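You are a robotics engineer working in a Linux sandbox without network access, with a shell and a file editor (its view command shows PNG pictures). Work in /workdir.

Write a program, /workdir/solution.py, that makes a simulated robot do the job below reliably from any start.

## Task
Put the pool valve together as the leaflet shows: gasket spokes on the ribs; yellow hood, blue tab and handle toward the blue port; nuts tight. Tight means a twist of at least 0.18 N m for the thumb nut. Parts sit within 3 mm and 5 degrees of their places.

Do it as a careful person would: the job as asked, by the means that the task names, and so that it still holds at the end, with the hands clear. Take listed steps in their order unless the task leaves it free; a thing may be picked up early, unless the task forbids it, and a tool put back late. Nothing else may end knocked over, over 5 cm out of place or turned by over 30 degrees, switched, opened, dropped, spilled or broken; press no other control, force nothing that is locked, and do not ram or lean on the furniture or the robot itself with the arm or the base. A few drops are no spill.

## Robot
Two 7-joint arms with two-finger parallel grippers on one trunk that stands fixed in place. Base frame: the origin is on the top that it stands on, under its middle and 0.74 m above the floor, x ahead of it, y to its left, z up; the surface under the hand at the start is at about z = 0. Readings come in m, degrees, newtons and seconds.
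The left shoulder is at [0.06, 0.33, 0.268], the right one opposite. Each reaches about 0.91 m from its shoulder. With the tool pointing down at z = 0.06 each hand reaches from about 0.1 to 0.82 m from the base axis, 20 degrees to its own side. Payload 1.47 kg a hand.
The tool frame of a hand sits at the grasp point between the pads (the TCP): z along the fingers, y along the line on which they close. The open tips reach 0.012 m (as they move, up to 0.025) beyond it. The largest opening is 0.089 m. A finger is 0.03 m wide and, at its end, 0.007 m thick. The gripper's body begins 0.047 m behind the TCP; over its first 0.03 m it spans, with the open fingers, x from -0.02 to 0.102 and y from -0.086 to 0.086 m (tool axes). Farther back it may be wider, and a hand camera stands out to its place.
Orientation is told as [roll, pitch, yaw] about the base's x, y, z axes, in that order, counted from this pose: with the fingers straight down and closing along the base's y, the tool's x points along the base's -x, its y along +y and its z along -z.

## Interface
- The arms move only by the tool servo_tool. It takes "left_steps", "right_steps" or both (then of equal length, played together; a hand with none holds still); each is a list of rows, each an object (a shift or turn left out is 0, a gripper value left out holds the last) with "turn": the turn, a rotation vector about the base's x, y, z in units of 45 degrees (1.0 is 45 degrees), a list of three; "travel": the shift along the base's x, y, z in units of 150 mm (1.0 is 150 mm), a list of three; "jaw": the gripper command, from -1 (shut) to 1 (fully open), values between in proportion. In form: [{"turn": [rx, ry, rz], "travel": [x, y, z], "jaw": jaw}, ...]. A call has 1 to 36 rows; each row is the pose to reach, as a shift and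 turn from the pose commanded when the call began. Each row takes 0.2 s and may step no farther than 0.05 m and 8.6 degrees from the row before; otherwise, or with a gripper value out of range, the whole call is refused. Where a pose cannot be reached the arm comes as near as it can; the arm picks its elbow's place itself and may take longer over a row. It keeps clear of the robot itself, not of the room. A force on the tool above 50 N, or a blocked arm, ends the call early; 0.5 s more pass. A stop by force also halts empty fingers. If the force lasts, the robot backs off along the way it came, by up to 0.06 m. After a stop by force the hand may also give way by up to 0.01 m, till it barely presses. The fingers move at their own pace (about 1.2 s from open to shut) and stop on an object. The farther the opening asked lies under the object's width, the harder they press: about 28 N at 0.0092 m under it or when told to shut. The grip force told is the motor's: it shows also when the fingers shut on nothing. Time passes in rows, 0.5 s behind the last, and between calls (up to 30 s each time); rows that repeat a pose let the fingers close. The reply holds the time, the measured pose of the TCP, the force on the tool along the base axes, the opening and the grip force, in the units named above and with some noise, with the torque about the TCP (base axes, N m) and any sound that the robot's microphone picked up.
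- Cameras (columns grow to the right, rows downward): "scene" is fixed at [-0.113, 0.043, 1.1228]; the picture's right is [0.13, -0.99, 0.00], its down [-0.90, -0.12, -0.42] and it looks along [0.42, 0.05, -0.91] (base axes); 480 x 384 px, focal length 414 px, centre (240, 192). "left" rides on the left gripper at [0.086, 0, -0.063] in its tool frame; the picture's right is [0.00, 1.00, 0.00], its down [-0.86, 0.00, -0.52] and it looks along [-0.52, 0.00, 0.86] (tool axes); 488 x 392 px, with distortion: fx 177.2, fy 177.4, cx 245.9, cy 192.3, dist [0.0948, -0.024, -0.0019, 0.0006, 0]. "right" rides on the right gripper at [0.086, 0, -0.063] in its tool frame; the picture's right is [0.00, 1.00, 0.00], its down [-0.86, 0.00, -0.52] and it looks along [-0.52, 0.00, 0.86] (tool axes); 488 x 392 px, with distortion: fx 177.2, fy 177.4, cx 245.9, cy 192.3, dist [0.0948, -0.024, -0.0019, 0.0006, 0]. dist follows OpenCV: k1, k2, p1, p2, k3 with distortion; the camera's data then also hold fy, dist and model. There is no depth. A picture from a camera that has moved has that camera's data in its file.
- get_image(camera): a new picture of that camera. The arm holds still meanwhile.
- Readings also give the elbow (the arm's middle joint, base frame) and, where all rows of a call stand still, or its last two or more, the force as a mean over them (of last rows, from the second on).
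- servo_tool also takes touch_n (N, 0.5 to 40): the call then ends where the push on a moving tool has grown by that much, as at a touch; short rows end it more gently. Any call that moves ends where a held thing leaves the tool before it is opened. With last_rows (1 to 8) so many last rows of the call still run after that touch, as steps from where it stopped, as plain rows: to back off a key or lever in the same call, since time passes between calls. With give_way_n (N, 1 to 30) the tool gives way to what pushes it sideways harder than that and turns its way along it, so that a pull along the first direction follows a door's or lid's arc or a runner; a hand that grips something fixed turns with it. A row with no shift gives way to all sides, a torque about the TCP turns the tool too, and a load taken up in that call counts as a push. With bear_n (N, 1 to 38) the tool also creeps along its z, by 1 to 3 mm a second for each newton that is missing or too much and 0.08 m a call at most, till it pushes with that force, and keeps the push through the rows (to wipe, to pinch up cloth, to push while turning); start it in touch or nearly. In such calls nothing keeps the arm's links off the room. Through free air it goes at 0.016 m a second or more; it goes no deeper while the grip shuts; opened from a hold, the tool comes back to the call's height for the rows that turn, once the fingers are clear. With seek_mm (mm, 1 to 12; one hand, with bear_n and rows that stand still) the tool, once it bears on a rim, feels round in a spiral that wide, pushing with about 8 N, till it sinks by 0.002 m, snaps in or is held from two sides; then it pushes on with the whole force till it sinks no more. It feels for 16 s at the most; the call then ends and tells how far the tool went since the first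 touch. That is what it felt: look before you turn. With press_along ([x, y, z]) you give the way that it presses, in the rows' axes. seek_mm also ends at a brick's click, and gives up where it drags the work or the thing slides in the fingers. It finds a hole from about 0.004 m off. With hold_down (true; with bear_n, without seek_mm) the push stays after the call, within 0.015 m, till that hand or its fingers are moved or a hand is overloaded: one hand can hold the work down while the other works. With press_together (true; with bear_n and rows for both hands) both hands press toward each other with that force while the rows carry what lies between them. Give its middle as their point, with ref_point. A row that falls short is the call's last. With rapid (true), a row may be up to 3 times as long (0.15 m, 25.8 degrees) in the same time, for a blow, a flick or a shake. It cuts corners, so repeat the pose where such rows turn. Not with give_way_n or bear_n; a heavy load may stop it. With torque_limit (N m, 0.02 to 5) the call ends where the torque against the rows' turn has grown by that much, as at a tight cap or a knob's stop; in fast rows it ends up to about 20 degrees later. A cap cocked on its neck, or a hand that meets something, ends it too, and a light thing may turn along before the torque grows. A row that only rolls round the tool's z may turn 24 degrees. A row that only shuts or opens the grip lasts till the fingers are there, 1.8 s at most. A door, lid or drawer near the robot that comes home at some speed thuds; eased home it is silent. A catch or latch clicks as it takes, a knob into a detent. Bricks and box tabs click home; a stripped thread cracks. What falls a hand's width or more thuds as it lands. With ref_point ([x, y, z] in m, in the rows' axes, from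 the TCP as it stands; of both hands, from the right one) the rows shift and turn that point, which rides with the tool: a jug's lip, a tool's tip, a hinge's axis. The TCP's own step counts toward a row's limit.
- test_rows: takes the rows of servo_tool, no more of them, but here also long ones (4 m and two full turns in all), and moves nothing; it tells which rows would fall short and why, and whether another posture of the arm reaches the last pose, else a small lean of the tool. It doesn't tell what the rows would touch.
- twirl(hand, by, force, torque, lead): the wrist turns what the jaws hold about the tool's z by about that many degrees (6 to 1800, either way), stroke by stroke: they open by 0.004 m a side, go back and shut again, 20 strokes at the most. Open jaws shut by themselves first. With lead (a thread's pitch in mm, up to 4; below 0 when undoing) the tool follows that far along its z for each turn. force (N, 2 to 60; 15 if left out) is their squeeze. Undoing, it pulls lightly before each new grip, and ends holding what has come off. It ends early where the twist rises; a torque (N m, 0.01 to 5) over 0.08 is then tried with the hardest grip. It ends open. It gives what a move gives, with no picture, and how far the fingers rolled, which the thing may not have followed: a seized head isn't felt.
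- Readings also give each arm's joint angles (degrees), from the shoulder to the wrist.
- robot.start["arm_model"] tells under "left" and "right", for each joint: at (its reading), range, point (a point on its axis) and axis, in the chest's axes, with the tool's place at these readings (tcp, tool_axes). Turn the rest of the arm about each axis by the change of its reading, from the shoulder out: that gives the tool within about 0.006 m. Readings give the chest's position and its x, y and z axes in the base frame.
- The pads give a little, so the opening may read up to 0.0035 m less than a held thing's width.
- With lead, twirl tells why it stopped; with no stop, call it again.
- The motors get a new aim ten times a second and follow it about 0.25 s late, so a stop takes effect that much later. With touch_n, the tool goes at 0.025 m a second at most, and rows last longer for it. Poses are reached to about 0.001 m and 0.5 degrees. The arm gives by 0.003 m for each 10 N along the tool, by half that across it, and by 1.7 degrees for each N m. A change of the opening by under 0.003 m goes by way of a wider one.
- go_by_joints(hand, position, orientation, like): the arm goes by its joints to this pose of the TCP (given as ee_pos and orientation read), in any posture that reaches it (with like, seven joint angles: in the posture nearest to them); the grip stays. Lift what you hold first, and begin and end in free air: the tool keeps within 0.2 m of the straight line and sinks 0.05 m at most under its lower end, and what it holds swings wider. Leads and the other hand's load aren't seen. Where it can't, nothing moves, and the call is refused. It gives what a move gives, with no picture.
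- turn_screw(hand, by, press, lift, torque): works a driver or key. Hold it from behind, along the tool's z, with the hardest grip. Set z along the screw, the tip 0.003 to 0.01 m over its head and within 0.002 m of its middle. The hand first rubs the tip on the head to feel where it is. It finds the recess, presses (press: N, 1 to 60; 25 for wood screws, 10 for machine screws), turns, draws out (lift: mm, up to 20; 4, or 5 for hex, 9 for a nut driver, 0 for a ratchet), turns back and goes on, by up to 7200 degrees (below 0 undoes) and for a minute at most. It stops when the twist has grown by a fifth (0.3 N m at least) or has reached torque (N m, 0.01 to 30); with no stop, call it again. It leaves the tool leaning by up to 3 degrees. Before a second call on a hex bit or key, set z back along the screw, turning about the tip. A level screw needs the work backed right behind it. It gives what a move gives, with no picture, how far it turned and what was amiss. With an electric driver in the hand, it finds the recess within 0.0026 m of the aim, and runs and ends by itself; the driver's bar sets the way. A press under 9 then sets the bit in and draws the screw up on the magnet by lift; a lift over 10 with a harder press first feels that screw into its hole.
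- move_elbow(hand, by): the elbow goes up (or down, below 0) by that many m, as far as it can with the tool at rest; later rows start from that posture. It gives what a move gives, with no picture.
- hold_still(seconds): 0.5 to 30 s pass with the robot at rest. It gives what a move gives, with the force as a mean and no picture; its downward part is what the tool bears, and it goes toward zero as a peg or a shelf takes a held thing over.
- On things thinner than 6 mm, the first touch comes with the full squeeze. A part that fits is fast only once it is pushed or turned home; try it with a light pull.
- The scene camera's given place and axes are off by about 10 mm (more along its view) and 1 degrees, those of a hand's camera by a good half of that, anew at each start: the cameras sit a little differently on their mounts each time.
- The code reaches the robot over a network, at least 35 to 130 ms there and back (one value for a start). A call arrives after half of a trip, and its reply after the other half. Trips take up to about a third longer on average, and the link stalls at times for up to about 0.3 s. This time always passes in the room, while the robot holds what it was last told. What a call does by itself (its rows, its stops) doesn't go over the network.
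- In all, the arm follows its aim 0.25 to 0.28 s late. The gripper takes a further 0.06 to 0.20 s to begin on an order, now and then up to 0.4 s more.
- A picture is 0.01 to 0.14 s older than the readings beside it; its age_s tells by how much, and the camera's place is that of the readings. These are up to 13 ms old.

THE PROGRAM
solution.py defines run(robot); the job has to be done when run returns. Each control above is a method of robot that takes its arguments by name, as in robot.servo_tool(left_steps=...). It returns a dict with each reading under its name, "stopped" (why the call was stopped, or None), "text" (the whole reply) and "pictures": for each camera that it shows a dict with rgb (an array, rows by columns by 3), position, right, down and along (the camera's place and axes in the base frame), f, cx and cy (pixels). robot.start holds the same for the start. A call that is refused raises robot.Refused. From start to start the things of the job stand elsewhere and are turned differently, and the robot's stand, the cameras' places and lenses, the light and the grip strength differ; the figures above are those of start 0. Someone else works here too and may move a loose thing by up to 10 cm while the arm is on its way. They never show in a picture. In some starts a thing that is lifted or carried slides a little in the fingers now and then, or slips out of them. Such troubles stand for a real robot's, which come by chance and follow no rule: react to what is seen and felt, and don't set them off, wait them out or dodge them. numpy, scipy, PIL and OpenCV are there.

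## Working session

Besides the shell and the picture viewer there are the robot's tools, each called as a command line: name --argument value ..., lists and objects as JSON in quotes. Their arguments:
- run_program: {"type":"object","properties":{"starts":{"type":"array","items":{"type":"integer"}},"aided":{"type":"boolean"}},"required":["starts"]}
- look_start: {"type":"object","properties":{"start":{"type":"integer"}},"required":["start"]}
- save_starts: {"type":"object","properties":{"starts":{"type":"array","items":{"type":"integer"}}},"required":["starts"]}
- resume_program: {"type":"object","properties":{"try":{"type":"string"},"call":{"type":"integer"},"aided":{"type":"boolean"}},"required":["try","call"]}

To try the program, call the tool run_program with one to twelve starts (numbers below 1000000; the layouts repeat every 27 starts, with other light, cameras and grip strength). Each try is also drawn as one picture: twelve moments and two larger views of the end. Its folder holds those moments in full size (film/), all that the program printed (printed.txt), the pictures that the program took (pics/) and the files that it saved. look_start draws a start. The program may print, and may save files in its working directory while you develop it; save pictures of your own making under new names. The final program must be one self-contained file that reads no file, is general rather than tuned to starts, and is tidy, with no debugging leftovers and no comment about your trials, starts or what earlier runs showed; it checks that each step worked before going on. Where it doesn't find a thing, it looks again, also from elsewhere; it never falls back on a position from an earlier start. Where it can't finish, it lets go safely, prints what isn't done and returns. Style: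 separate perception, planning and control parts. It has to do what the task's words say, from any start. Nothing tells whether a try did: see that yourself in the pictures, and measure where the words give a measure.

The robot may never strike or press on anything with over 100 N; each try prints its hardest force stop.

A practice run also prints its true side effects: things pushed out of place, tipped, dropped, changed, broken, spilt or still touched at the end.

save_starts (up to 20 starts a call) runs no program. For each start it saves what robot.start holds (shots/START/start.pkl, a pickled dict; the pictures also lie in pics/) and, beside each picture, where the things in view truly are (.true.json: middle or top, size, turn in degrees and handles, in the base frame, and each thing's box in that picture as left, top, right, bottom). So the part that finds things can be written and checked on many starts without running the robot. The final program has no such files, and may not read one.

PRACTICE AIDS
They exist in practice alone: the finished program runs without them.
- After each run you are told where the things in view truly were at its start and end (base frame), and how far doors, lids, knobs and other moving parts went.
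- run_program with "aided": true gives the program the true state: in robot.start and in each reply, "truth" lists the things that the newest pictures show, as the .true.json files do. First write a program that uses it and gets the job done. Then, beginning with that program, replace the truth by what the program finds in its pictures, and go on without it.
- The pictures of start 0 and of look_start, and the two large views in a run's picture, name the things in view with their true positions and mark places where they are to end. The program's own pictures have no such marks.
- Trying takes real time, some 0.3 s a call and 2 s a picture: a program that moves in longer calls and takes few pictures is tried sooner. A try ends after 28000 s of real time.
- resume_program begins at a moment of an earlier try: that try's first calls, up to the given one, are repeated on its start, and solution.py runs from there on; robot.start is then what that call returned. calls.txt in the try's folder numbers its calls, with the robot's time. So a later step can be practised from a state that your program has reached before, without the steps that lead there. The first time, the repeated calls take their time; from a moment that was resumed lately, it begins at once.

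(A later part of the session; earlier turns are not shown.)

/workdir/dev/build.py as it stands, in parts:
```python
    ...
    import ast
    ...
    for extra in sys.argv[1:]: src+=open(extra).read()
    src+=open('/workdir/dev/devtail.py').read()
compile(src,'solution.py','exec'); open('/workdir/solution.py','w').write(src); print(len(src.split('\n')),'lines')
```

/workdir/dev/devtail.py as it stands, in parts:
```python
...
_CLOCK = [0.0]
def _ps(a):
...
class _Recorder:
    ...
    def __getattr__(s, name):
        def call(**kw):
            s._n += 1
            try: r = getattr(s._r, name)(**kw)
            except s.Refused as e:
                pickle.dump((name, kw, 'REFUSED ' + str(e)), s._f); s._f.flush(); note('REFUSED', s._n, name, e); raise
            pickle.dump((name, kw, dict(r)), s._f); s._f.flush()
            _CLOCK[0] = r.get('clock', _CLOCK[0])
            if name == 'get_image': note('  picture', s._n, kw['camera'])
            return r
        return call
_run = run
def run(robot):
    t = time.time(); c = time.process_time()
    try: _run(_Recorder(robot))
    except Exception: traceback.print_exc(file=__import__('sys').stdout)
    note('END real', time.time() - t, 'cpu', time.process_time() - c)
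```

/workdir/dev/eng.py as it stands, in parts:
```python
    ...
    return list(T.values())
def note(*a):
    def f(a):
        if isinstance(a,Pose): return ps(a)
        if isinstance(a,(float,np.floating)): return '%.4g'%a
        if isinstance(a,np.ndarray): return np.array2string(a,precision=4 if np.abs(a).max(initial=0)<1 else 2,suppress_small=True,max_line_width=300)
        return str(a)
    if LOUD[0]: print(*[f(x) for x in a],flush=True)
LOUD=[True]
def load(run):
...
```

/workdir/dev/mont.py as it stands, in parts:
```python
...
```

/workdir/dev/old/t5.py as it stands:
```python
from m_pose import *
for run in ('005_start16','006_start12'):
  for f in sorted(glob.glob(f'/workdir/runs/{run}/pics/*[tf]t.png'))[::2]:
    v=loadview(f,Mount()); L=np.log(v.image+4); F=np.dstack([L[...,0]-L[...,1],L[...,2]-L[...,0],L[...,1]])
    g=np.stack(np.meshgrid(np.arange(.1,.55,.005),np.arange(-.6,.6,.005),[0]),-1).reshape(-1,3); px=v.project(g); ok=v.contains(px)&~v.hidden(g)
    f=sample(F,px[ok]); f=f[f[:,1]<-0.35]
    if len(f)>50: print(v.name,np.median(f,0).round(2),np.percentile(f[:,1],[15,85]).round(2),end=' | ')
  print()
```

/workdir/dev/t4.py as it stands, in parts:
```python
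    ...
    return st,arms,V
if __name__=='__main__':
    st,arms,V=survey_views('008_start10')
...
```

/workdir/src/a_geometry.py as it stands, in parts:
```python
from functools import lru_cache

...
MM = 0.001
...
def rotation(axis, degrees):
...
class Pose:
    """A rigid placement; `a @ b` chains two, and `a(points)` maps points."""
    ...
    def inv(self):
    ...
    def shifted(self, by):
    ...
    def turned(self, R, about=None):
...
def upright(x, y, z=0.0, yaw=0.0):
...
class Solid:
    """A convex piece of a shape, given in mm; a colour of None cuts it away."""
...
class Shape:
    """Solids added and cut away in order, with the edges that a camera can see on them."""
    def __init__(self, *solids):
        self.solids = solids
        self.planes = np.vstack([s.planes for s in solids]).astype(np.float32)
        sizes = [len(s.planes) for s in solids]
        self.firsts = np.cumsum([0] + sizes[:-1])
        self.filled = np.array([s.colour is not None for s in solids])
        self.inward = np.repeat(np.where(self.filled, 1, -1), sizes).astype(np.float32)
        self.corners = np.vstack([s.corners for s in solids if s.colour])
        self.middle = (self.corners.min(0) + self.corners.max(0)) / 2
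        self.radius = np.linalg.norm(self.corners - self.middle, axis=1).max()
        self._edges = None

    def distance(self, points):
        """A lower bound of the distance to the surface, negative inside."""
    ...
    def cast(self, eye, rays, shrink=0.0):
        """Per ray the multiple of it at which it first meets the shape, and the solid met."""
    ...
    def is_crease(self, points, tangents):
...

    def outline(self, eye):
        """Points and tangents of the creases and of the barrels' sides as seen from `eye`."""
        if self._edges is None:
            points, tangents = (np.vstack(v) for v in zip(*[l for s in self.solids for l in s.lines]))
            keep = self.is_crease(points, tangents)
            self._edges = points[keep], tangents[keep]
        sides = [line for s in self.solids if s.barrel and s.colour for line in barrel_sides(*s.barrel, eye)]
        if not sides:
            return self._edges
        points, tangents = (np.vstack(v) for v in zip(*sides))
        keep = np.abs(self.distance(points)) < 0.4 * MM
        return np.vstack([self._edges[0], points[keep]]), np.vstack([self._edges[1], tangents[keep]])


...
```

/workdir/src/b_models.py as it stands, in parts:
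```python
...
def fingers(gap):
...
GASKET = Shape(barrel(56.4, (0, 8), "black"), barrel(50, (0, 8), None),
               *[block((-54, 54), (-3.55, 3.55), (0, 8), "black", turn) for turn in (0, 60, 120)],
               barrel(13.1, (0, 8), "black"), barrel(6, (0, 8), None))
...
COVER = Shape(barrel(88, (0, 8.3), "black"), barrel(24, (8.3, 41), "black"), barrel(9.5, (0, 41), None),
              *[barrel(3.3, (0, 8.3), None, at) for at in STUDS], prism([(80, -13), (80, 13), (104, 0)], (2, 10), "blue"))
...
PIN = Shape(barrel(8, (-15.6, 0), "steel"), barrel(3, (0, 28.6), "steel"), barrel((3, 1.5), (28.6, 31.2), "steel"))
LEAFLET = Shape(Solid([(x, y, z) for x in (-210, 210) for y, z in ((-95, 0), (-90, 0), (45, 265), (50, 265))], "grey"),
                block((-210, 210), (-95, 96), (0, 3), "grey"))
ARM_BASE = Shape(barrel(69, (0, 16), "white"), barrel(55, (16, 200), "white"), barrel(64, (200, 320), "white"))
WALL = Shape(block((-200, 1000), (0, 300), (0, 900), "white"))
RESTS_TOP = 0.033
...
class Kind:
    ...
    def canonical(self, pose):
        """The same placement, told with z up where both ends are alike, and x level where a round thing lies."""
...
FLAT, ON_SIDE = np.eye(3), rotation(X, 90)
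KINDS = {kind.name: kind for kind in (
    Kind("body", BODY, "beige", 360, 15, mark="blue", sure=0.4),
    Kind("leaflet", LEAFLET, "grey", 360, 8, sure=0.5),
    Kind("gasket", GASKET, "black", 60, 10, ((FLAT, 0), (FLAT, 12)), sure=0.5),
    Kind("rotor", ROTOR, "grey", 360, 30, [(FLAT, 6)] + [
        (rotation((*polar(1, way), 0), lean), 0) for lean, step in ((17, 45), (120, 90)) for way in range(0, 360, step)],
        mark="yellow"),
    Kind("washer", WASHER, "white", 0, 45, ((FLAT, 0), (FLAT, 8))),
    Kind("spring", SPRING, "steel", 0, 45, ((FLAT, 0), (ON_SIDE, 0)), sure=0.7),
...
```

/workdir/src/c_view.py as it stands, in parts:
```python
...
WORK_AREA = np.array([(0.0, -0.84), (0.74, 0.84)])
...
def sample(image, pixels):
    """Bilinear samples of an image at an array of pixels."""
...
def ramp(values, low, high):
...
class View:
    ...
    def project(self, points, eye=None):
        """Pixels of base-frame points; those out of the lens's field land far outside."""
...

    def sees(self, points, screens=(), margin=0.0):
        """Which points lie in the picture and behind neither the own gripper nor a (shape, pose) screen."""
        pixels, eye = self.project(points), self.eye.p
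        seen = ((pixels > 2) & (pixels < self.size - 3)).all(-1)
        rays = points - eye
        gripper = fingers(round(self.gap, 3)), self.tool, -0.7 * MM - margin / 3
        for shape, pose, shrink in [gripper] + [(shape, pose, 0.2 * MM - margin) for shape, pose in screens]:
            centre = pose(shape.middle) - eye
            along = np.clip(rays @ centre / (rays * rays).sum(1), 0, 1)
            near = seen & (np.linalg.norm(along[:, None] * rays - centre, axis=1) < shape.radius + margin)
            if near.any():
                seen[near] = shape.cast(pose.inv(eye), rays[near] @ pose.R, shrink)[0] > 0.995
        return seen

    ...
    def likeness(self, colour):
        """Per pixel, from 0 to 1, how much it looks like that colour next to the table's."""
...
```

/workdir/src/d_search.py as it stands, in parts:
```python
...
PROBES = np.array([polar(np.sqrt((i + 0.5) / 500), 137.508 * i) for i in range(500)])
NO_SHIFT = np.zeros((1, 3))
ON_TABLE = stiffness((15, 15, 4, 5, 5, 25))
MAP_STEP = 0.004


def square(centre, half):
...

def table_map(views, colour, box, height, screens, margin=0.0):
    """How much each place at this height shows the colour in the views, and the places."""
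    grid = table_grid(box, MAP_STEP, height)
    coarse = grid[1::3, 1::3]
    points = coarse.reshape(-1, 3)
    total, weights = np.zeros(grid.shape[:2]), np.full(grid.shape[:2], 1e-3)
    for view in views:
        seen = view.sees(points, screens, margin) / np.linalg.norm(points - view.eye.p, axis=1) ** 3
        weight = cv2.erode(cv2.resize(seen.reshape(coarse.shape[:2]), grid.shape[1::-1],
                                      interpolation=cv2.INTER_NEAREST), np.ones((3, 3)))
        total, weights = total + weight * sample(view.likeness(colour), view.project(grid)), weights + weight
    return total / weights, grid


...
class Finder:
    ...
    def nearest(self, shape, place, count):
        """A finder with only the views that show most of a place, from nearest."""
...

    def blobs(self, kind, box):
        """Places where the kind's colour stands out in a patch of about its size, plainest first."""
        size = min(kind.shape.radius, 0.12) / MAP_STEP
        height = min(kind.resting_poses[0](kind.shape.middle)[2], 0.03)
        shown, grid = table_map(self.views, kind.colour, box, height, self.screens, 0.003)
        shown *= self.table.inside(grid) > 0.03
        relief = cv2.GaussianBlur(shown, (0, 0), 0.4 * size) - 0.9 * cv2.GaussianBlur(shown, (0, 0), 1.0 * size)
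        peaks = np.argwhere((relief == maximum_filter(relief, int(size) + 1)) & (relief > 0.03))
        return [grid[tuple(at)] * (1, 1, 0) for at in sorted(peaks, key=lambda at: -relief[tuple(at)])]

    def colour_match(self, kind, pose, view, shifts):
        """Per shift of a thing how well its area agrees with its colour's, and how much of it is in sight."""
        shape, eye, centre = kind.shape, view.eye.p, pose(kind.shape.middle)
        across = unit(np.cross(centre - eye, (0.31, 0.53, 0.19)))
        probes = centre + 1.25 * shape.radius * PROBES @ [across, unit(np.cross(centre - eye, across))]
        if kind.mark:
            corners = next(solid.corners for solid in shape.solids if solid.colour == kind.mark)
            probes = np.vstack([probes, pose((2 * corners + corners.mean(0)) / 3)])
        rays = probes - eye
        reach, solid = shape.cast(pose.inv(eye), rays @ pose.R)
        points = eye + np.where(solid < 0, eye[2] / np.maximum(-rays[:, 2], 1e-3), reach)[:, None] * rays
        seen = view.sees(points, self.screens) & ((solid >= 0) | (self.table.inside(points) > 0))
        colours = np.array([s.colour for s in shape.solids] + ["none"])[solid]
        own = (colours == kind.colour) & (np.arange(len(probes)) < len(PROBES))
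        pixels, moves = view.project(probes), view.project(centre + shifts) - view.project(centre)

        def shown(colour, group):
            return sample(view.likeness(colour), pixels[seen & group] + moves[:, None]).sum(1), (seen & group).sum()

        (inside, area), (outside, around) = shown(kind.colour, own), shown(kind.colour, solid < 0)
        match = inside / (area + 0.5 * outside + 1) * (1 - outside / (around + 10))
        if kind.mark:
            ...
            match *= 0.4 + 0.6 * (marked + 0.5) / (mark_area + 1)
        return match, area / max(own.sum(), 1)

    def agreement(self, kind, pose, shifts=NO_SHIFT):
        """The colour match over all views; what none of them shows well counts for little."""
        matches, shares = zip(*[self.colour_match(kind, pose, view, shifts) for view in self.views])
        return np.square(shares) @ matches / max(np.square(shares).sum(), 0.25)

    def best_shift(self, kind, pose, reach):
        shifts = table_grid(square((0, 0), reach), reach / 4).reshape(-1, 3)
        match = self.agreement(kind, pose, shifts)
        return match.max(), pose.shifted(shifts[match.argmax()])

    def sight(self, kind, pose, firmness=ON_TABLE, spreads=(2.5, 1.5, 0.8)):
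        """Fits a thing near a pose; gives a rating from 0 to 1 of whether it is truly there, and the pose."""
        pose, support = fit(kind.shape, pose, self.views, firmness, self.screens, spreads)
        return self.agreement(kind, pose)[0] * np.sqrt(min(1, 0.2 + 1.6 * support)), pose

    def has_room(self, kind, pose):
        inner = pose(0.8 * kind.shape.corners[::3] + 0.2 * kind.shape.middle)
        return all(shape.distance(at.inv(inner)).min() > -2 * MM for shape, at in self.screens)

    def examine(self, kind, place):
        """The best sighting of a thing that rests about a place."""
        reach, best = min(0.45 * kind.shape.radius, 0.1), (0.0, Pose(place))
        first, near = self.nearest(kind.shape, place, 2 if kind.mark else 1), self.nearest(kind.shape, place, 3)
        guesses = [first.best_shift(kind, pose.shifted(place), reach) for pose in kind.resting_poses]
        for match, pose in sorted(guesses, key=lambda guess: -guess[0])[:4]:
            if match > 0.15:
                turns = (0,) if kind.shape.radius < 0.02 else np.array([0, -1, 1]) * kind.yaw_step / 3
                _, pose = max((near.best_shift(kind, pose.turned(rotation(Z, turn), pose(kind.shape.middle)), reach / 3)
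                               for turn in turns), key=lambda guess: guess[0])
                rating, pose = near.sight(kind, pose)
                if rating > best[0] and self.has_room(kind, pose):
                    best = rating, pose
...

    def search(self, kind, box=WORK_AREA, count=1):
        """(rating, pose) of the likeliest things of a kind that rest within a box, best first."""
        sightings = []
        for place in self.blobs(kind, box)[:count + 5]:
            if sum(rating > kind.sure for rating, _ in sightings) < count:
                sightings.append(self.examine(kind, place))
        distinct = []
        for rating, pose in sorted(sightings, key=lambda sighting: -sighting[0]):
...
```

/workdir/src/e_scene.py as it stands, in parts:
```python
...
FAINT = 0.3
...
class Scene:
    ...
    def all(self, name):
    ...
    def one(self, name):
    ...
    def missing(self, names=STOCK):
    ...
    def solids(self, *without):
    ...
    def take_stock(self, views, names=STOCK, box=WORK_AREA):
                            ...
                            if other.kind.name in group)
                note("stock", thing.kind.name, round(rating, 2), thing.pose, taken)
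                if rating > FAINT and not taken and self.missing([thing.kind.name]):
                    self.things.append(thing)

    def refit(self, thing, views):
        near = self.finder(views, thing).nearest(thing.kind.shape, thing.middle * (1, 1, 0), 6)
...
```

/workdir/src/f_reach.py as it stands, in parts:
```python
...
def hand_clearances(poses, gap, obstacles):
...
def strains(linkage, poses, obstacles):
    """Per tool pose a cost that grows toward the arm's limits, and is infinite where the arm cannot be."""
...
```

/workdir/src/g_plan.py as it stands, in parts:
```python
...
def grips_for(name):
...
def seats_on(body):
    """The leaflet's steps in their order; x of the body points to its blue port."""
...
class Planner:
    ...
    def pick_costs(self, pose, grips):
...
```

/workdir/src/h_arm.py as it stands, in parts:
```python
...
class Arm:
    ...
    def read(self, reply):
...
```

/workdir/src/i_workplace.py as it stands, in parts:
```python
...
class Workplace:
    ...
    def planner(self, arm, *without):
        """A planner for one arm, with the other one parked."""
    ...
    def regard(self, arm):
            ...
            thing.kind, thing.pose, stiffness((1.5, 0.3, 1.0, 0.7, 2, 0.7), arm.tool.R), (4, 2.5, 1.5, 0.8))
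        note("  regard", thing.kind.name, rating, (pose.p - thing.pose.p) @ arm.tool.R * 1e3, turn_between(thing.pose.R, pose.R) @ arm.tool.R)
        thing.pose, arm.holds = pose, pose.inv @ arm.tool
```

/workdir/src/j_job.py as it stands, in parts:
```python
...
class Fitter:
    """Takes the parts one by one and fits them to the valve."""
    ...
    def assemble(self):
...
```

View /tmp/a.png

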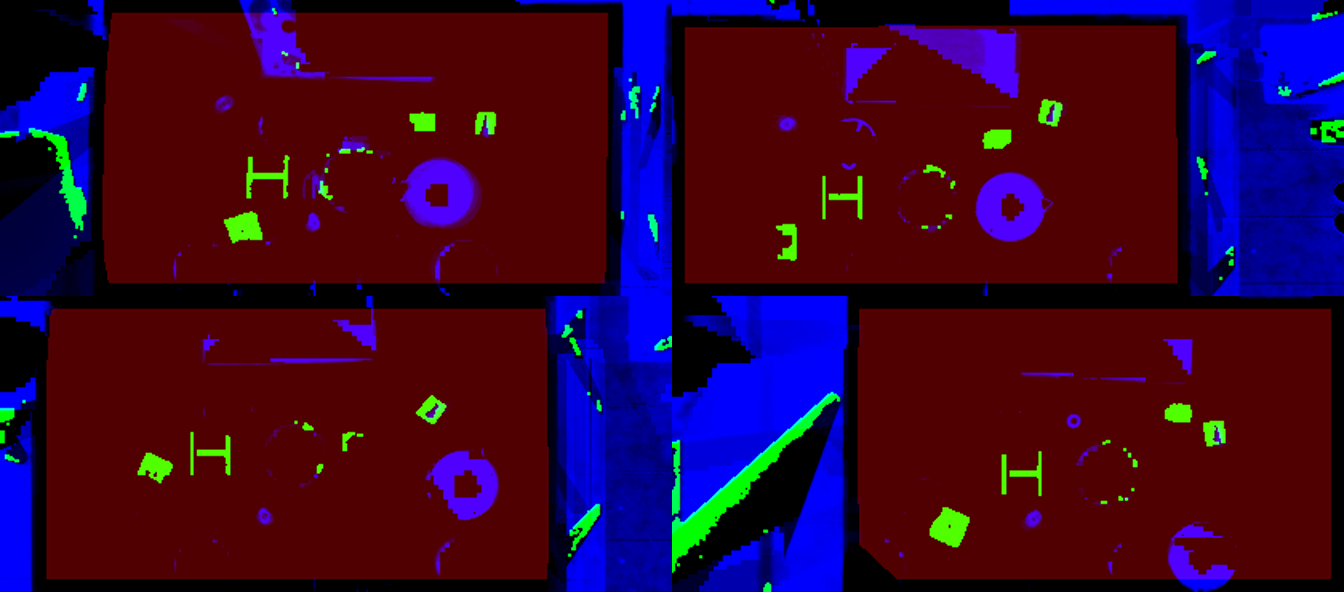

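```bash
cd /workdir; python3 - <<'EOF'
p='src/a_geometry.py'; s=open(p).read()
s=s.replace("from functools import lru_cache","from functools import cached_property, lru_cache")
s=s.replace('''        self._edges = None

''','''
''')
s=s.replace('''    def outline(self, eye):
        """Points and tangents of the creases and of the barrels' sides as seen from `eye`."""
        if self._edges is None:
            points, tangents = (np.vstack(v) for v in zip(*[l for s in self.solids for l in s.lines]))
            keep = self.is_crease(points, tangents)
            self._edges = points[keep], tangents[keep]
''','''    @cached_property
    def edges(self):
        points, tangents = (np.vstack(v) for v in zip(*[l for s in self.solids for l in s.lines]))
        keep = self.is_crease(points, tangents)
        return points[keep], tangents[keep]

    @cached_property
    def inner(self):
        """Some points spread through the material."""
        points = np.random.default_rng(0).uniform(self.corners.min(0), self.corners.max(0), (3000, 3))
        return points[self.distance(points) < 0][:150]

    def outline(self, eye):
        """Points and tangents of the creases and of the barrels' sides as seen from `eye`."""
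''').replace("self._edges","self.edges")
open(p,'w').write(s)
p='src/b_models.py'; s=open(p).read()
a=s.index("LEAFLET = "); b=s.index("ARM_BASE = ")
s=s[:a]+'''LEAFLET = Shape(Solid([(x, y, z) for x in (-210, 210) for y, z in ((-96, 0), (45, 265), (50, 265), (96, 0))], "grey"))
'''+s[b:]
s=s.replace('''"white", 0, 45, ((FLAT, 0), (FLAT, 8))),''','''"white", 0, 45),''')
open(p,'w').write(s)
p='src/c_view.py'; s=open(p).read()
s=s.replace('''    def sees(self, points, screens=(), margin=0.0):
        """Which points lie in the picture and behind neither the own gripper nor a (shape, pose) screen."""''',
'''    def sees(self, points, screens=(), wary=False):
        """Which points lie in the picture and behind neither the own gripper nor a (shape, pose) screen.

        A wary look takes the screens to be a little larger than they are.
        """''')
s=s.replace('''        gripper = fingers(round(self.gap, 3)), self.tool, -0.7 * MM - margin / 3
        for shape, pose, shrink in [gripper] + [(shape, pose, 0.2 * MM - margin) for shape, pose in screens]:''',
'''        gripper = fingers(round(self.gap, 3)), self.tool, (1.7 if wary else 0.7) * MM
        grown = [(shape, pose, 2 * MM + 0.04 * shape.radius if wary else -0.2 * MM) for shape, pose in screens]
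        for shape, pose, margin in [gripper] + grown:''')
s=s.replace("rays[near] @ pose.R, shrink)","rays[near] @ pose.R, -margin)")
open(p,'w').write(s)
p='src/d_search.py'; s=open(p).read()
s=s.replace("screens, margin=0.0):","screens, wary=False):").replace("screens, margin) /","screens, wary) /")
s=s.replace('''    def blobs(self, kind, box):''','''    def blobs(self, kind, box, floor):''')
s=s.replace('''        height = min(kind.resting_poses[0](kind.shape.middle)[2], 0.03)
        shown, grid = table_map(self.views, kind.colour, box, height, self.screens, 0.003)
''','''        height = floor + min(kind.resting_poses[0](kind.shape.middle)[2], 0.03 if kind.shape.radius > 0.03 else 0.01)
        screens = [(shape, at) for shape, at in self.screens if kind.colour != "white" or shape not in (GASKET, COVER)]
        shown, grid = table_map(self.views, kind.colour, box, height, screens, wary=not floor)
''')
s=s.replace('''        inner = pose(0.8 * kind.shape.corners[::3] + 0.2 * kind.shape.middle)
        return all(shape.distance(at.inv(inner)).min() > -2 * MM for shape, at in self.screens)
''','''        inner = pose(kind.shape.inner)
        return all((shape.distance(at.inv(inner)) < -1.5 * MM).mean() < 0.08 for shape, at in self.screens)

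    def floor_under(self, place, below):
        """The height of what a small thing at this place would rest on, if that is lower than `below`."""
        eye, rays = place * (1, 1, 0) + 3 * Z, np.c_[0.012 * PROBES[::20], np.full(25, -3.0)]
        tops = np.array([3 * (1 - shape.cast(at.inv(eye), rays @ at.R)[0]) for shape, at in self.screens])
        return np.max(tops, where=tops < below, initial=0.0)
''')
s=s.replace('''    def examine(self, kind, place):
        """The best sighting of a thing that rests about a place."""
''','''    def examine(self, kind, place, floors):
        """The best sighting of a thing that rests about a place, on one of these heights."""
''')
s=s.replace('''        guesses = [first.best_shift(kind, pose.shifted(place), reach) for pose in kind.resting_poses]
''','''        guesses = [first.best_shift(kind, pose.shifted(place + floor * Z), reach)
                   for floor in floors for pose in kind.resting_poses]
''')
s=s.replace('''                turns = (0,) if kind.shape.radius < 0.02 else np.array([0, -1, 1]) * kind.yaw_step / 3
''','''                turns = (0,) if kind.shape.radius < 0.02 else np.array([0, -1, 1]) * kind.yaw_step / 3
                if kind.mark:
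                    pose = max((pose @ upright(0, 0, 0, turn) for turn in range(0, 360, kind.yaw_step)),
                               key=lambda turned: near.agreement(kind, turned)[0])
''')
s=s.replace('''    def search(self, kind, box=WORK_AREA, count=1):''','''    def search(self, kind, box=WORK_AREA, count=1, floor=0.0):''')
s=s.replace('''self.blobs(kind, box)[:count + 5]:''','''self.blobs(kind, box, floor)[:count + 5]:''')
s=s.replace('''                sightings.append(self.examine(kind, place))
''','''                floors = {floor, self.floor_under(place, floor + RESTS_TOP)} if kind.shape.radius < 0.03 else {floor}
                sightings.append(self.examine(kind, place, floors))
''')
open(p,'w').write(s)
EOF
cd dev; python3 t5.py -v | grep -v " 0 (" | awk '$1!="stock" || ($3>0.2 && ($2=="pin"||$2=="washer"||$2=="spring"||$2=="body"||$2=="leaflet"))'
```

```text
stock leaflet 0.65 (643.9 -52.6 -0.5 y-93.1 t2.0) False
stock leaflet 0.3 (154.3 -174.3 1.5 y138.9 t1.1) False
stock body 0.35 (288.1 -44.8 -1.7 y-170.0 t0.8) False
10 body (288.1 -44.8 -1.7 y-170.0 t0.8) (np.float64(-0.7119999999999999), np.float64(0.6120000000000013))
stock spring 0.68 (188.5 52.8 1.9 y4.5 t4.2) False
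stock spring 0.68 (256.0 -200.3 24.3 y-44.5 t90.9) False
stock pin 0.59 (307.3 -198.6 15.4 y59.3 t81.8) False
stock pin 0.58 (322.1 -296.5 10.2 y144.9 t100.2) False
stock pin 0.56 (187.5 -285.5 12.9 y-136.9 t101.5) False
stock spring 0.54 (304.4 -214.1 17.0 y178.1 t91.0) True
stock pin 0.5 (226.0 -193.2 12.8 y-96.4 t108.9) False
stock spring 0.42 (219.0 -179.3 18.8 y42.6 t92.1) False
stock pin 0.42 (180.1 58.6 6.4 y-92.4 t108.7) True
stock washer 0.39 (475.7 279.4 0.1 y0.7 t1.7) False
stock spring 0.32 (286.5 36.0 13.5 y179.4 t89.4) False
stock pin 0.3 (286.4 52.7 19.2 y-100.9 t83.8) False
stock spring 0.28 (405.3 -385.9 14.6 y139.2 t97.6) False
stock washer 0.27 (172.1 54.6 -1.2 y-1.4 t8.6) True
leaf 10/2 cove 8/1 roto 9/0 gask 2/0 hand 6/-3 nut 5/5 nut 6/176 nut 7/171 nut 7/93 spri 7/4 pin 210/-8 wash 5/2 MISSING [] cpu 32.634408783
stock leaflet 0.63 (577.2 178.2 -1.3 y-91.3 t1.5) False
stock leaflet 0.27 (171.2 95.4 1.1 y104.3 t0.2) False
stock body 0.56 (239.1 196.5 -0.2 y-90.2 t0.7) False
5 body (239.1 196.5 -0.2 y-90.2 t0.7) (np.float64(-0.45599999999999963), np.float64(0.8360000000000015))
0.5165800022949466 (240.0 200.0 -0.0 y-90.0 t0.0)
stock spring 0.74 (428.5 548.3 -0.4 y-1.8 t0.8) False
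stock pin 0.68 (445.0 -110.6 19.5 y76.0 t90.3) False
stock washer 0.5 (331.4 397.9 0.5 y1.0 t1.8) False
stock pin 0.33 (429.3 551.8 18.5 y-147.8 t91.5) True
stock washer 0.3 (422.0 554.8 1.0 y-0.6 t5.0) True
leaf 10/3 cove 2/0 roto 1/1 gask 0/1 hand 1/-0 nut 1/0 nut 5/86 nut 3/7 nut 2/3 spri 1/1 pin 2/0 wash 1/2 MISSING [] cpu 19.331552883
stock leaflet 0.63 (676.1 123.1 -2.5 y-90.5 t1.4) False
stock leaflet 0.33 (178.6 -416.7 -0.3 y56.1 t0.6) False
stock body 0.49 (341.5 101.4 4.1 y-90.1 t0.6) False
18 body (341.5 101.4 4.1 y-90.1 t0.6) (np.float64(-0.5719999999999997), np.float64(0.7520000000000014))
0.452045278064423 (340.1 100.0 0.1 y-90.0 t0.0)
stock washer 0.78 (447.3 225.3 13.7 y-2.5 t6.3) False
stock pin 0.66 (443.4 -242.4 18.3 y54.3 t85.6) False
stock spring 0.65 (190.3 174.7 -0.3 y-28.4 t2.1) False
stock pin 0.31 (188.8 173.7 5.1 y-54.3 t100.7) True
stock spring 0.29 (454.8 -242.2 17.0 y-96.1 t96.2) True
leaf 5/2 cove 1/0 roto 1/-0 gask 2/-4 hand 1/1 nut 4/2 nut 1/3 nut 1/2 nut 2/1 wash 1/-1 pin 1/-4 spri 1/2 MISSING [] cpu 18.752719520000007
stock leaflet 0.7 (640.3 -247.7 -0.3 y-90.8 t2.1) False
stock leaflet 0.37 (-29.4 -524.8 0.1 y-144.4 t1.1) False
stock body 0.42 (286.6 -249.6 2.5 y-89.9 t0.7) False
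11 body (286.6 -249.6 2.5 y-89.9 t0.7) (np.float64(-0.84), np.float64(0.40400000000000114))
0.42643458782935356 (289.9 -250.1 -0.1 y-90.1 t0.0)
stock washer 0.67 (427.4 -163.8 0.3 y-3.1 t9.1) False
stock spring 0.67 (80.7 -261.7 30.7 y45.4 t86.1) False
stock spring 0.65 (182.5 -68.3 -0.4 y22.8 t1.6) False
stock pin 0.64 (384.7 -525.2 17.7 y94.4 t81.3) False
stock spring 0.37 (424.8 -180.0 14.0 y-176.2 t88.6) True
stock spring 0.31 (388.5 -534.8 14.4 y-134.6 t86.4) True
stock washer 0.27 (67.9 -440.9 7.0 y-1.4 t7.1) False
stock pin 0.26 (184.3 -62.2 5.9 y-132.9 t104.7) False
stock pin 0.22 (417.2 -164.9 8.2 y-173.2 t100.2) True
leaf 5/2 cove 0/0 roto 3/0 gask 3/-4 hand 2/-0 nut 2/0 nut 1/1 nut 1/1 nut 3/1 wash 0/9 spri 223/86 pin 1/-9 MISSING [] cpu 23.142421927
```

```bash
cd /workdir; python3 - <<'EOF'
p='src/d_search.py'; s=open(p).read()
s=s.replace('''MAP_STEP = 0.004
''','''MAP_STEP = 0.004
CONFUSED_WITH = {"steel": ("white", "grey", "black", "steel"), "white": ("white", "grey")}
''')
s=s.replace('''        screens = [(shape, at) for shape, at in self.screens if kind.colour != "white" or shape not in (GASKET, COVER)]
''','''        screens = [(shape, at) for shape, at in self.screens if kind.colour != "white" or shape not in (GASKET, COVER)]
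''')
a=s.index("        if kind.mark:\n            corners"); b=s.index("        rays = probes - eye")
s=s[:a]+s[b:]
s=s.replace('''        colours = np.array([s.colour for s in shape.solids] + ["none"])[solid]
        own = (colours == kind.colour) & (np.arange(len(probes)) < len(PROBES))
''','''        colours = np.array([s.colour for s in shape.solids] + ["none"])[solid]
        own = colours == kind.colour
''')
s=s.replace('''        if kind.mark:
            marked, mark_area = shown(kind.mark, colours == kind.mark)
            match *= 0.4 + 0.6 * (marked + 0.5) / (mark_area + 1)
        return match, area / max(own.sum(), 1)
''','''        return match, area / max(own.sum(), 1)

    def mark_match(self, kind, pose, shifts=NO_SHIFT):
        """Per shift how much of a thing's mark shows its colour; a mark that no view shows counts a quarter."""
        corners = next(solid.corners for solid in kind.shape.solids if solid.colour == kind.mark)
        found, count = 0.25, 1.0
        for view in self.views:
            eye = pose.inv(view.eye.p)
            rays = (2 * corners + corners.mean(0)) / 3 - eye
            reach, solid = kind.shape.cast(eye, rays)
            on_mark = np.array([s.colour == kind.mark for s in kind.shape.solids] + [False])[solid]
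            points = pose(eye + reach[on_mark, None] * rays[on_mark])
            points = points[view.sees(points, self.screens)]
            found = found + 8 * sample(view.likeness(kind.mark), view.project(points + shifts[:, None])).sum(1) / len(rays)
            count += 8 * len(points) / len(rays)
        return found / count
''')
s=s.replace('''        return np.square(shares) @ matches / max(np.square(shares).sum(), 0.25)
''','''        match = np.square(shares) @ matches / max(np.square(shares).sum(), 0.25)
        return match * (0.5 + 0.5 * ramp(self.mark_match(kind, pose, shifts), 0, 0.7)) if kind.mark else match
''')
s=s.replace('''    def has_room(self, kind, pose):
        inner = pose(kind.shape.inner)
        return all((shape.distance(at.inv(inner)) < -1.5 * MM).mean() < 0.08 for shape, at in self.screens)
''','''    def plausibility(self, kind, pose, floor):
        """From 0 to 1: a thing has room, a small one rests on something, and no look-alike lies behind it."""
        inner = pose(kind.shape.inner)
        if any((shape.distance(at.inv(inner)) < -1.5 * MM).mean() > 0.08 for shape, at in self.screens):
            return 0.0
        factor = 1.0
        if kind.name in ("nut", "spring"):
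            afloat = abs(pose(kind.shape.corners)[:, 2].min() - floor)
            factor = (1 - 0.3 * ramp(afloat, 2 * MM, 6 * MM)) * (1 if pose.tilt < 30 else 0.9)
        alike = [(shape, at) for shape, at in self.screens if shape.solids[0].colour in CONFUSED_WITH.get(kind.colour, ())]
        if alike:
            behind = [view.eye.p + (inner - view.eye.p) * view.eye.p[2] / (view.eye.p[2] - inner[:, 2:]) for view in self.views]
            clear = max(view.sees(points, alike, wary=True).mean() for view, points in zip(self.views, behind))
            factor *= 0.45 + 0.55 * ramp(clear, 0.1, 0.6)
        return factor
''')
a=s.index("    def examine("); b=s.index("    def search(")
s=s[:a]+'''    def examine(self, kind, place, floor=0.0):
        """The best sighting of a thing that rests about a place, at this height or on something low there."""
        reach, best = min(0.45 * kind.shape.radius, 0.1), (0.0, Pose(place))
        first, near = self.nearest(kind.shape, place, 1), self.nearest(kind.shape, place, 3)
        floors = {floor, self.floor_under(place, floor + RESTS_TOP)} if kind.shape.radius < 0.03 else {floor}
        guesses = [(*first.best_shift(kind, pose.shifted(place + floor * Z), reach), floor)
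                   for floor in floors for pose in kind.resting_poses]
        guesses.sort(key=lambda guess: -guess[0])
        attitudes = {(round(pose.tilt), floor): (match, pose, floor) for match, pose, floor in guesses[::-1]}
        for match, pose, floor in guesses[:2] + [guess for guess in attitudes.values() if guess not in guesses[:2]]:
            if match > max(0.15, 0.6 * guesses[0][0]):
                turns = (0,) if kind.shape.radius < 0.02 else np.array([0, -1, 1]) * kind.yaw_step / 3
                _, pose = max((near.best_shift(kind, pose.turned(rotation(Z, turn), pose(kind.shape.middle)), reach / 3)
                               for turn in turns), key=lambda guess: guess[0])
                if kind.mark:
                    pose = max((pose @ upright(0, 0, 0, turn) for turn in range(0, 360, 10)),
                               key=lambda turned: self.mark_match(kind, turned).max())
                rating, pose = near.sight(kind, pose)
                best = max(best, (rating * near.plausibility(kind, pose, floor), pose), key=lambda sighting: sighting[0])
        return best

'''+s[b:]
s=s.replace('''                floors = {floor, self.floor_under(place, floor + RESTS_TOP)} if kind.shape.radius < 0.03 else {floor}
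                sightings.append(self.examine(kind, place, floors))
''','''                sightings.append(self.examine(kind, place, floor))
''')
open(p,'w').write(s)
EOF
cd dev; python3 t5.py -v | grep -v " 0 (" | awk '$1!="stock" || ($3>0.25 && ($2=="pin"||$2=="washer"||$2=="spring"||$2=="body"||$2=="cover"||$2=="rotor"))'
```

```text
stock body 0.5 (287.9 -45.1 -1.9 y-92.5 t0.8) False
10 body (287.9 -45.1 -1.9 y-92.5 t0.8) (np.float64(-0.7119999999999999), np.float64(0.6120000000000013))
stock cover 0.7 (253.7 -259.1 -4.1 y79.1 t0.9) False
stock rotor 0.76 (100.3 207.5 18.0 y-107.6 t17.1) False
stock spring 0.62 (191.1 52.6 4.0 y-1.6 t7.0) False
stock washer 0.39 (475.7 279.4 0.1 y0.7 t1.7) False
stock pin 0.35 (191.7 56.6 21.8 y-112.2 t90.1) True
stock spring 0.31 (248.4 -207.5 8.2 y-3.2 t7.5) False
stock spring 0.28 (306.8 -206.8 4.9 y1.7 t3.9) False
stock pin 0.27 (194.1 -279.2 20.3 y-144.0 t98.6) False
stock pin 0.27 (307.3 -198.6 15.4 y59.3 t81.8) False
leaf 10/2 cove 8/1 roto 8/0 gask 2/0 hand 6/-3 nut 5/5 nut 6/176 nut 4/13 nut 9/178 spri 8/7 wash 5/2 MISSING ['pin'] cpu 17.384463001999997
stock body 0.66 (243.1 199.9 3.5 y-90.3 t0.3) False
5 body (243.1 199.9 3.5 y-90.3 t0.3) (np.float64(-0.45599999999999963), np.float64(0.8360000000000015))
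0.5164228926497317 (240.0 200.0 -0.0 y-90.0 t0.0)
stock cover 0.86 (219.5 -9.2 -0.6 y-84.5 t0.4) False
stock rotor 0.72 (153.4 604.2 19.0 y176.3 t18.8) False
stock spring 0.73 (428.6 548.4 -0.3 y-1.7 t1.0) False
stock pin 0.68 (445.0 -110.5 19.6 y76.0 t90.0) False
stock washer 0.48 (331.5 397.9 0.5 y4.1 t1.8) False
stock pin 0.32 (426.7 547.2 7.9 y-122.5 t113.2) True
stock washer 0.3 (421.9 554.9 1.1 y0.4 t6.1) True
leaf 10/3 cove 1/0 roto 1/1 gask 1/1 hand 1/-0 nut 1/0 nut 1/1 nut 3/7 nut 2/3 spri 1/1 pin 2/0 wash 1/2 MISSING [] cpu 15.952886482000004
stock body 0.58 (341.5 101.5 4.0 y-90.1 t0.6) False
18 body (341.5 101.5 4.0 y-90.1 t0.6) (np.float64(-0.5719999999999997), np.float64(0.7520000000000014))
0.4523824381575992 (340.1 100.0 0.1 y-90.0 t0.0)
stock cover 0.89 (263.6 -321.9 0.9 y-23.6 t0.2) False
stock rotor 0.73 (245.6 470.2 19.0 y-62.8 t18.6) False
stock washer 0.78 (447.3 225.3 13.7 y-2.8 t6.4) False
stock pin 0.66 (443.4 -242.4 18.4 y54.4 t85.7) False
stock spring 0.65 (190.3 174.7 -0.3 y-28.9 t2.1) False
stock pin 0.29 (190.8 174.7 12.6 y-46.6 t89.4) True
stock spring 0.26 (430.6 -239.5 14.7 y83.6 t85.7) True
leaf 5/2 cove 0/0 roto 1/-0 gask 2/-4 hand 1/1 nut 4/2 nut 1/2 nut 1/2 nut 2/1 wash 1/-1 pin 1/-4 spri 1/2 MISSING [] cpu 15.106308891000005
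stock body 0.58 (286.6 -249.6 2.5 y-89.9 t0.7) False
11 body (286.6 -249.6 2.5 y-89.9 t0.7) (np.float64(-0.84), np.float64(0.40400000000000114))
0.42643458782935356 (289.9 -250.1 -0.1 y-90.1 t0.0)
stock cover 0.42 (82.1 -488.7 0.3 y175.7 t0.1) False
stock rotor 0.74 (223.0 204.2 18.4 y-49.0 t16.3) False
stock washer 0.67 (427.4 -163.8 0.3 y-3.1 t9.1) False
stock spring 0.65 (182.5 -68.3 -0.4 y22.8 t1.6) False
stock pin 0.64 (384.7 -525.2 17.7 y94.4 t81.3) False
stock spring 0.4 (426.0 -165.2 0.7 y-0.9 t6.4) True
stock spring 0.28 (388.5 -534.8 14.4 y-134.6 t86.4) True
stock pin 0.26 (184.3 -62.2 5.9 y-132.9 t104.7) True
leaf 5/2 cove 0/0 roto 3/0 gask 4/-5 hand 2/-0 nut 2/0 nut 1/1 nut 1/1 nut 3/1 wash 0/9 spri 1/2 pin 1/-9 MISSING [] cpu 18.656040192
```

```bash
cd /workdir; python3 - <<'EOF'
p='dev/devtail.py'; s=open(p).read()
s=s.replace('''def note(*a):
    print('%6.1f' % _CLOCK[0], *[_ps(x) for x in a], flush=True)''','''_TRUTH = []
def note(*a):
    extra = ''
    poses = [x for x in a if isinstance(x, Pose)]
    if len(a) > 1 and isinstance(a[1], str) and a[1] in KINDS and poses:
        mid = poses[0](KINDS[a[1]].shape.middle)
        c = [t for t in _TRUTH if t['name'].split()[-1] == a[1]]
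        if c:
            t = min(c, key=lambda t: np.linalg.norm(t['centre'] - mid))
            extra = '| err %s true y%.0f t%.0f' % (np.round((mid - t['centre']) * 1e3, 1), t['yaw'], t['tilt'])
    print('%6.1f' % _CLOCK[0], *[_ps(x) for x in a], extra, file=_NOTES, flush=True)
_NOTES = open('notes.txt', 'w')''')
s=s.replace('''            if name == 'get_image': note('  picture', s._n, kw['camera'])
''','''            if name == 'get_image':
                note('  picture', s._n, kw['camera'])
                t = r.get('truth') or []
                _TRUTH[:] = t.get('things', []) if isinstance(t, dict) else t
            elif r.get('stopped') or 'sound' in r.get('text', ''): note('   call', s._n, name, r.get('stopped'), [l for l in r['text'].split('\\n') if 'sound' in l])
''')
s=s.replace('''    except Exception: traceback.print_exc(file=__import__('sys').stdout)
    note('END real', time.time() - t, 'cpu', time.process_time() - c)''','''    except Exception: print(traceback.format_exc()[-700:]); traceback.print_exc(file=_NOTES)
    note('END real', time.time() - t, 'cpu', time.process_time() - c); print('END clock %.0f real %.0f' % (_CLOCK[0], time.time() - t))''')
open(p,'w').write(s)
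p='src/i_workplace.py'; s=open(p).read()
s=s.replace('''note("  regard", thing.kind.name, rating, (pose.p''','''note("  regard", thing.kind.name, rating, pose, (pose.p''')
open(p,'w').write(s)
p='src/e_scene.py'; s=open(p).read()
s=s.replace('''                note("stock", thing.kind.name, round(rating, 2), thing.pose, taken)
                if rating > FAINT and not taken and self.missing([thing.kind.name]):
''','''                if rating > FAINT and not taken and self.missing([thing.kind.name]):
                    note("stock", thing.kind.name, round(rating, 2), thing.pose)
                    thing.pose = thing.kind.canonical(thing.pose)
''')
open(p,'w').write(s)
EOF
python3 dev/build.py; python3 -c "
import sys; sys.path.append('/workdir/dev')
from eng import *
L=load('008_start5'); r=[r for n,k,r in L if n=='get_image'][0]; print(type(r['truth']), str(r['truth'])[:300]); print(L[1][2]['text'])"
```

```text
1579 lines
<class 'list'> [{'name': 'spoked gasket', 'centre': [0.388, 0.387, 0.007], 'size': [0.113, 0.113, 0.008], 'yaw': -84.0, 'tilt': 3, 'foot_top_z': [-0.001, 0.016]}, {'name': 'valve rotor', 'centre': [0.154, 0.617, 0.054], 'size': [0.11, 0.11, 0.106], 'yaw': 177.0, 'tilt': 18, 'foot_top_z': [-0.015, 0.122]}, {'name':
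clock: 3.5
left_ee_pos: [0.3878, 0.1002, 0.3]
left_orientation: [0.0, -0.2, 144.8]
left_contact_force: [-0.2, -0.5, 0.1]
left_torque: [0.02, 0.01, 0.01]
left_finger_gap: 0.0889
left_gripper_force: 0.1
left_joint angles: [36.9, -15.1, -1.7, 120.7, -0.4, 74.6, 0.2]
left_elbow: [0.0388, 0.3461, 0.5669]
right_ee_pos: [0.3814, -0.0887, 0.35]
right_orientation: [0.0, 0.0, 0.0]
right_contact_force: [-0.4, 0.2, -0.2]
right_torque: [-0.03, -0.01, -0.01]
right_finger_gap: 0.0886
right_gripper_force: 0.0
right_joint angles: [46.3, -14.9, -8.0, 112.2, -2.1, 82.5, -141.2]
right_elbow: [0.0499, -0.3522, 0.5661]
chest position: [-0.0001, -0.0001, 0.268]
chest axes: [[1.0, 0.0, 0.0], [0.0, 1.0, 0.0], [0.0, 0.0, 1.0]]
```

run_program --starts '[0]' --aided true

```text
start 0: the program ran to its end; ended at 67 s after 45 calls; force stops 0; side effects: none; picture: runs/009_start0/film.png
truly, at the start (base frame, m): spoked gasket middle [0.263, 0.294, 0.016], turned -37.0 degrees; thrust washer middle [0.22, 0.024, 0.003], turned 65.0 degrees; valve spring middle [0.468, 0.414, 0.012], turned 89.0 degrees; valve cover middle [0.236, -0.152, 0.021], turned 110.0 degrees; valve handle middle [0.47, 0.216, 0.013], turned -53.0 degrees; handle pin middle [0.429, -0.166, 0.018], turned -118.0 degrees; thumb nut middle [0.409, -0.441, 0.009], turned -94.0 degrees; thumb nut middle [0.525, -0.242, 0.009], turned 28.0 degrees; thumb nut middle [0.442, -0.358, 0.009], turned 146.0 degrees; thumb nut middle [0.291, -0.344, 0.009], turned -170.0 degrees; leaflet middle [0.676, 0.046, 0.133], turned -86.0 degrees; pin holder middle [0.429, -0.166, 0.009], turned -118.0 degrees; handle rest middle [0.48, -0.074, 0.017], turned -90.0 degrees
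truly, at the end (base frame, m): spoked gasket middle [0.263, 0.294, 0.016], turned -37.0 degrees; valve rotor middle [0.213, 0.503, 0.052], turned 79.0 degrees; thrust washer middle [0.22, 0.024, 0.003], turned 65.0 degrees; valve spring middle [0.468, 0.414, 0.012], turned 89.0 degrees; valve cover middle [0.236, -0.152, 0.021], turned 110.0 degrees; valve handle middle [0.47, 0.216, 0.013], turned -53.0 degrees; handle pin middle [0.429, -0.166, 0.018], turned -118.0 degrees; thumb nut middle [0.409, -0.441, 0.009], turned -94.0 degrees; thumb nut middle [0.525, -0.242, 0.009], turned 28.0 degrees; thumb nut middle [0.442, -0.358, 0.009], turned 146.0 degrees; thumb nut middle [0.291, -0.344, 0.009], turned -170.0 degrees; handle rest middle [0.48, -0.074, 0.017], turned -90.0 degrees; gasket rest middle [0.304, 0.317, 0.006], turned -112.0 degrees; pin holder middle [0.429, -0.166, 0.009], turned -118.0 degrees; leaflet middle [0.676, 0.046, 0.133], turned -86.0 degrees; rotor rest middle [0.301, 0.486, 0.011], turned -89.0 degrees
Traceback (most recent call last):
  File "solution.py", line 1576, in run
    try: _run(_Recorder(robot))
         ~~~~^^^^^^^^^^^^^^^^^^
  File "solution.py", line 1530, in run
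    Fitter(robot).assemble()
    ~~~~~~~~~~~~~~~~~~~~~~^^
  File "solution.py", line 1526, in assemble
    self.fit_part(seat)
    ~~~~~~~~~~~~~^^^^^^
  File "solution.py", line 1511, in fit_part
    if self.place.close_in(arm, thing, grip):
       ~~~~~~~~~~~~~~~~~~~^^^^^^^^^^^^^^^^^^
  File "solution.py", line 1399, in close_in
    over = drawn_back(thing.pose @ grip.tool, HOVER)
                                   ^^^^^^^^^
AttributeError: 'NoneType' object has no attribute 'tool'

END clock 67 real 73
```

```bash
cd /workdir; cut -c1-250 runs/009_start0/notes.txt | grep -v picture | head -50
cat > dev/replay.py <<'EOF'
"""python3 replay.py RUN : runs the current sources against a logged run until the calls differ; `F` is the Fitter."""
from eng import *
class Out(BaseException): pass
class Fake:
    class Refused(Exception): pass
    def __init__(s,run,upto=None):
        s.L=load(run); s.start=s.L[0][2]; s.i=0; s.upto=upto or len(s.L)-1
    def __getattr__(s,name):
        def call(**kw):
            s.i+=1
            if s.i>s.upto: raise Out('end of log at %d'%s.i)
            nm,k,r=s.L[s.i]
            if nm!=name: raise Out(f'call {s.i}: {name} but logged {nm}')
            if isinstance(r,str): raise s.Refused(r)
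            return r
        return call
def replay(run,upto=None):
    R=Fake(run,upto); F=Fitter(R)
    try: F.assemble()
    except Out as e: print('OUT',e)
    except Exception: import traceback; traceback.print_exc()
    return F,R
if __name__=='__main__': F,R=replay(sys.argv[1])
EOF
cd dev; cat > t6.py <<'EOF'
from replay import *
LOUD[0]=False
F,R=replay('009_start0')
arm=F.place.arms[0]; th=F.scene.one('gasket'); P=F.place.planner(arm,th); G=grips_for('gasket')
print(P.pick_costs(th.pose,G))
seat=seats_on(F.scene.one('body').pose)[0]
tools=[g@G[0].tool for g in seat.poses]
print(hand_clearances(tools,G[0].opening,P.obstacles)*1e3, strains(arm.linkage,tools,P.obstacles))
EOF
python3 t6.py 2>&1 | tail -5
```

```text
   4.6 travel left (406.6 130.0 300.0 y-30.0 t175.0) [0.0008 0.2484] [  4. -21.  22. 125.   9.  70.  -8.] [ 30. -19.  -0. 126.  -0.  69.  -0.] None 
   8.1 travel left (458.6 364.9 300.0 y5.0 t175.0) [0.0015 0.4574] [-12. -20.   6. 126.   3.  68.  -2.] [ -5. -19.  -0. 126.  -0.  69.  -0.] None 
  12.1 travel left (185.2 546.5 300.0 y60.0 t175.0) [0.0022 0.1475] [-43. -52. -12. 146. -10.  81.  11.] [-60. -51.  -0. 146.  -0.  80.  -0.] None 
  17.3 travel right (406.4 -130.0 300.0 y30.0 t175.0) [0.001  0.4417] [ 30. -19.  -0. 126.   0.  69.  -0.] [ 30. -19.  -0. 126.   0.  69.  -0.] None 
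  20.8 travel right (458.5 -364.9 300.0 y-5.0 t175.0) [0.0018 0.1414] [ 12. -20. -15. 126.  -6.  69.   5.] [ -5. -19.  -0. 126.   0.  69.  -0.] None 
  23.9 travel right (301.5 -394.7 300.0 y-15.0 t175.0) [0.002  0.2236] [  3. -52. -11. 146. -10.  81.  12.] [-15. -51.  -0. 146.   0.  80.  -0.] None 
  23.9 stock leaflet 0.69 (676.3 45.5 -3.4 y-86.1 t2.9) 
  23.9 stock body 0.64 (341.5 100.1 -0.0 y-90.8 t1.1) 
  28.8 travel right (337.9 114.7 169.2 y-78.1 t165.0) [0.0006 0.5066] [ 36.  26.  32.  96. -22.  76. 153.] [ 62.  22.  -0.  96. -10.  73. 144.] None 
  33.3 travel right (335.7 100.0 170.1 y11.9 t170.0) [0.0012 0.2022] [ 17.  10.  45. 120. -20.  48.  61.] [ 60.   7.  -0. 121. -10.  46.  55.] None 
  37.7 travel right (333.0 137.9 162.9 y101.9 t165.0) [0.0005 0.2918] [ 25.  37.  52.  89. -36.  83. -18.] [ 64.  26.  -1.  91.  -9.  74. -35.] None 
  42.2 travel right (328.7 98.5 169.4 y-168.1 t180.0) [0.0007 0.3051] [ -10.   40.   82.  112.  -43.   69. -104.] [  58.   10.    0.  114.    0.   55. -134.] None 
  48.0 travel right (301.5 -394.7 300.0 y-15.0 t175.0) [0.0007 0.367 ] [-15. -51.  -0. 146.  -0.  80.   0.] [-15. -51.  -0. 146.   0.  80.  -0.] None 
  51.2 travel left (339.5 113.3 169.4 y95.8 t180.0) [0.0007 0.4245] [-22. -32.  56. 144.  31.  60. 108.] [ 38. -18.  -0. 146.  -0.  53. 134.] None 
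  56.6 travel left (378.1 104.9 162.9 y5.8 t165.0) [0.001  0.1397] [ 38.  -1.  -8. 128.  10.  66.  31.] [ 31.  -1.  -0. 128.  10.  66.  31.] None 
  61.1 travel left (340.2 106.2 170.1 y-84.2 t170.0) [0.0019 0.3266] [ 48. -23. -13. 151.   4.  45. -50.] [ 36. -22.  -1. 151.  10.  45. -56.] None 
  65.5 travel left (354.6 102.5 169.2 y-174.2 t165.0) [0.0009 0.2967] [  59.   -6.  -26.  132.    7.   65. -145.] [  33.   -5.   -0.  132.   10.   66. -147.] None 
  66.7 calibrated 0.4988 (340.0 99.9 -0.2 y-90.3 t0.0) 
  66.7 stock cover 0.74 (238.1 -157.6 0.5 y109.3 t0.5) | err [-0.6  1.9  0. ] true y110 t0
  66.7 stock rotor 0.43 (229.3 496.0 20.5 y93.8 t18.7) 
  66.7 stock gasket 0.59 (264.5 293.1 12.6 y21.7 t3.9) | err [ 1.6 -0.7  0.6] true y-37 t7
  66.7 stock handle 0.94 (440.4 250.3 11.7 y-53.2 t90.0) | err [ 1.3 -0.4 -1.7] true y-53 t90
  66.7 stock nut 0.77 (522.9 -242.1 0.2 y-2.6 t4.8) | err [-1.4 -0.1 -0.3] true y28 t0
  66.7 stock nut 0.75 (440.5 -357.5 0.1 y-3.6 t1.0) | err [-1.4  0.4 -0.4] true y146 t0
  66.7 stock nut 0.75 (408.9 -439.9 -0.3 y8.1 t3.1) | err [-0.2  0.7 -0.8] true y-94 t0
  66.7 stock nut 0.56 (289.6 -341.5 0.6 y-2.1 t6.0) | err [-0.8  1.9  0. ] true y-170 t0
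  66.7 stock washer 0.82 (219.9 24.5 -0.0 y17.3 t1.1) | err [-0.   0.5 -0. ] true y65 t0
  66.7 stock spring 0.71 (468.3 412.6 0.5 y-21.4 t2.9) | err [ 0.8 -1.   0.5] true y89 t0
  66.7 stock pin 0.61 (421.3 -162.8 17.4 y61.8 t88.1) | err [-0.8 -0.4 -0.3] true y-118 t90
  66.7 choose gasket (264.5 293.1 12.6 y21.7 t3.9) [(np.float64(inf), 'left'), (np.float64(inf), 'right')] | err [ 1.6 -0.7  0.6] true y-37 t7
Traceback (most recent call last):
  File "solution.py", line 1576, in run
    try: _run(_Recorder(robot))
         ~~~~^^^^^^^^^^^^^^^^^^
  File "solution.py", line 1530, in run
    Fitter(robot).assemble()
    ~~~~~~~~~~~~~~~~~~~~~~^^
  File "solution.py", line 1526, in assemble
    self.fit_part(seat)
    ~~~~~~~~~~~~~^^^^^^
  File "solution.py", line 1511, in fit_part
    if self.place.close_in(arm, thing, grip):
       ~~~~~~~~~~~~~~~~~~~^^^^^^^^^^^^^^^^^^
  File "solution.py", line 1399, in close_in
    over = drawn_back(thing.pose @ grip.tool, HOVER)
                                   ^^^^^^^^^
AttributeError: 'NoneType' object has no attribute 'tool'
  66.7 END real 73.09 cpu 16.21 
    over = drawn_back(thing.pose @ grip.tool, HOVER)
                                   ^^^^^^^^^
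AttributeError: 'NoneType' object has no attribute 'tool'
[ inf  inf 4.67  inf 4.15  inf  inf  inf  inf  inf  inf  inf  inf  inf  inf  inf  inf  inf  inf  inf  inf  inf  inf  inf  inf  inf  inf  inf  inf  inf  inf  inf 3.03  inf 3.23  inf]
[0.05 0.05 0.05 0.05 0.05 0.05] [0.39  inf 0.41 0.5  0.51 0.48]
```

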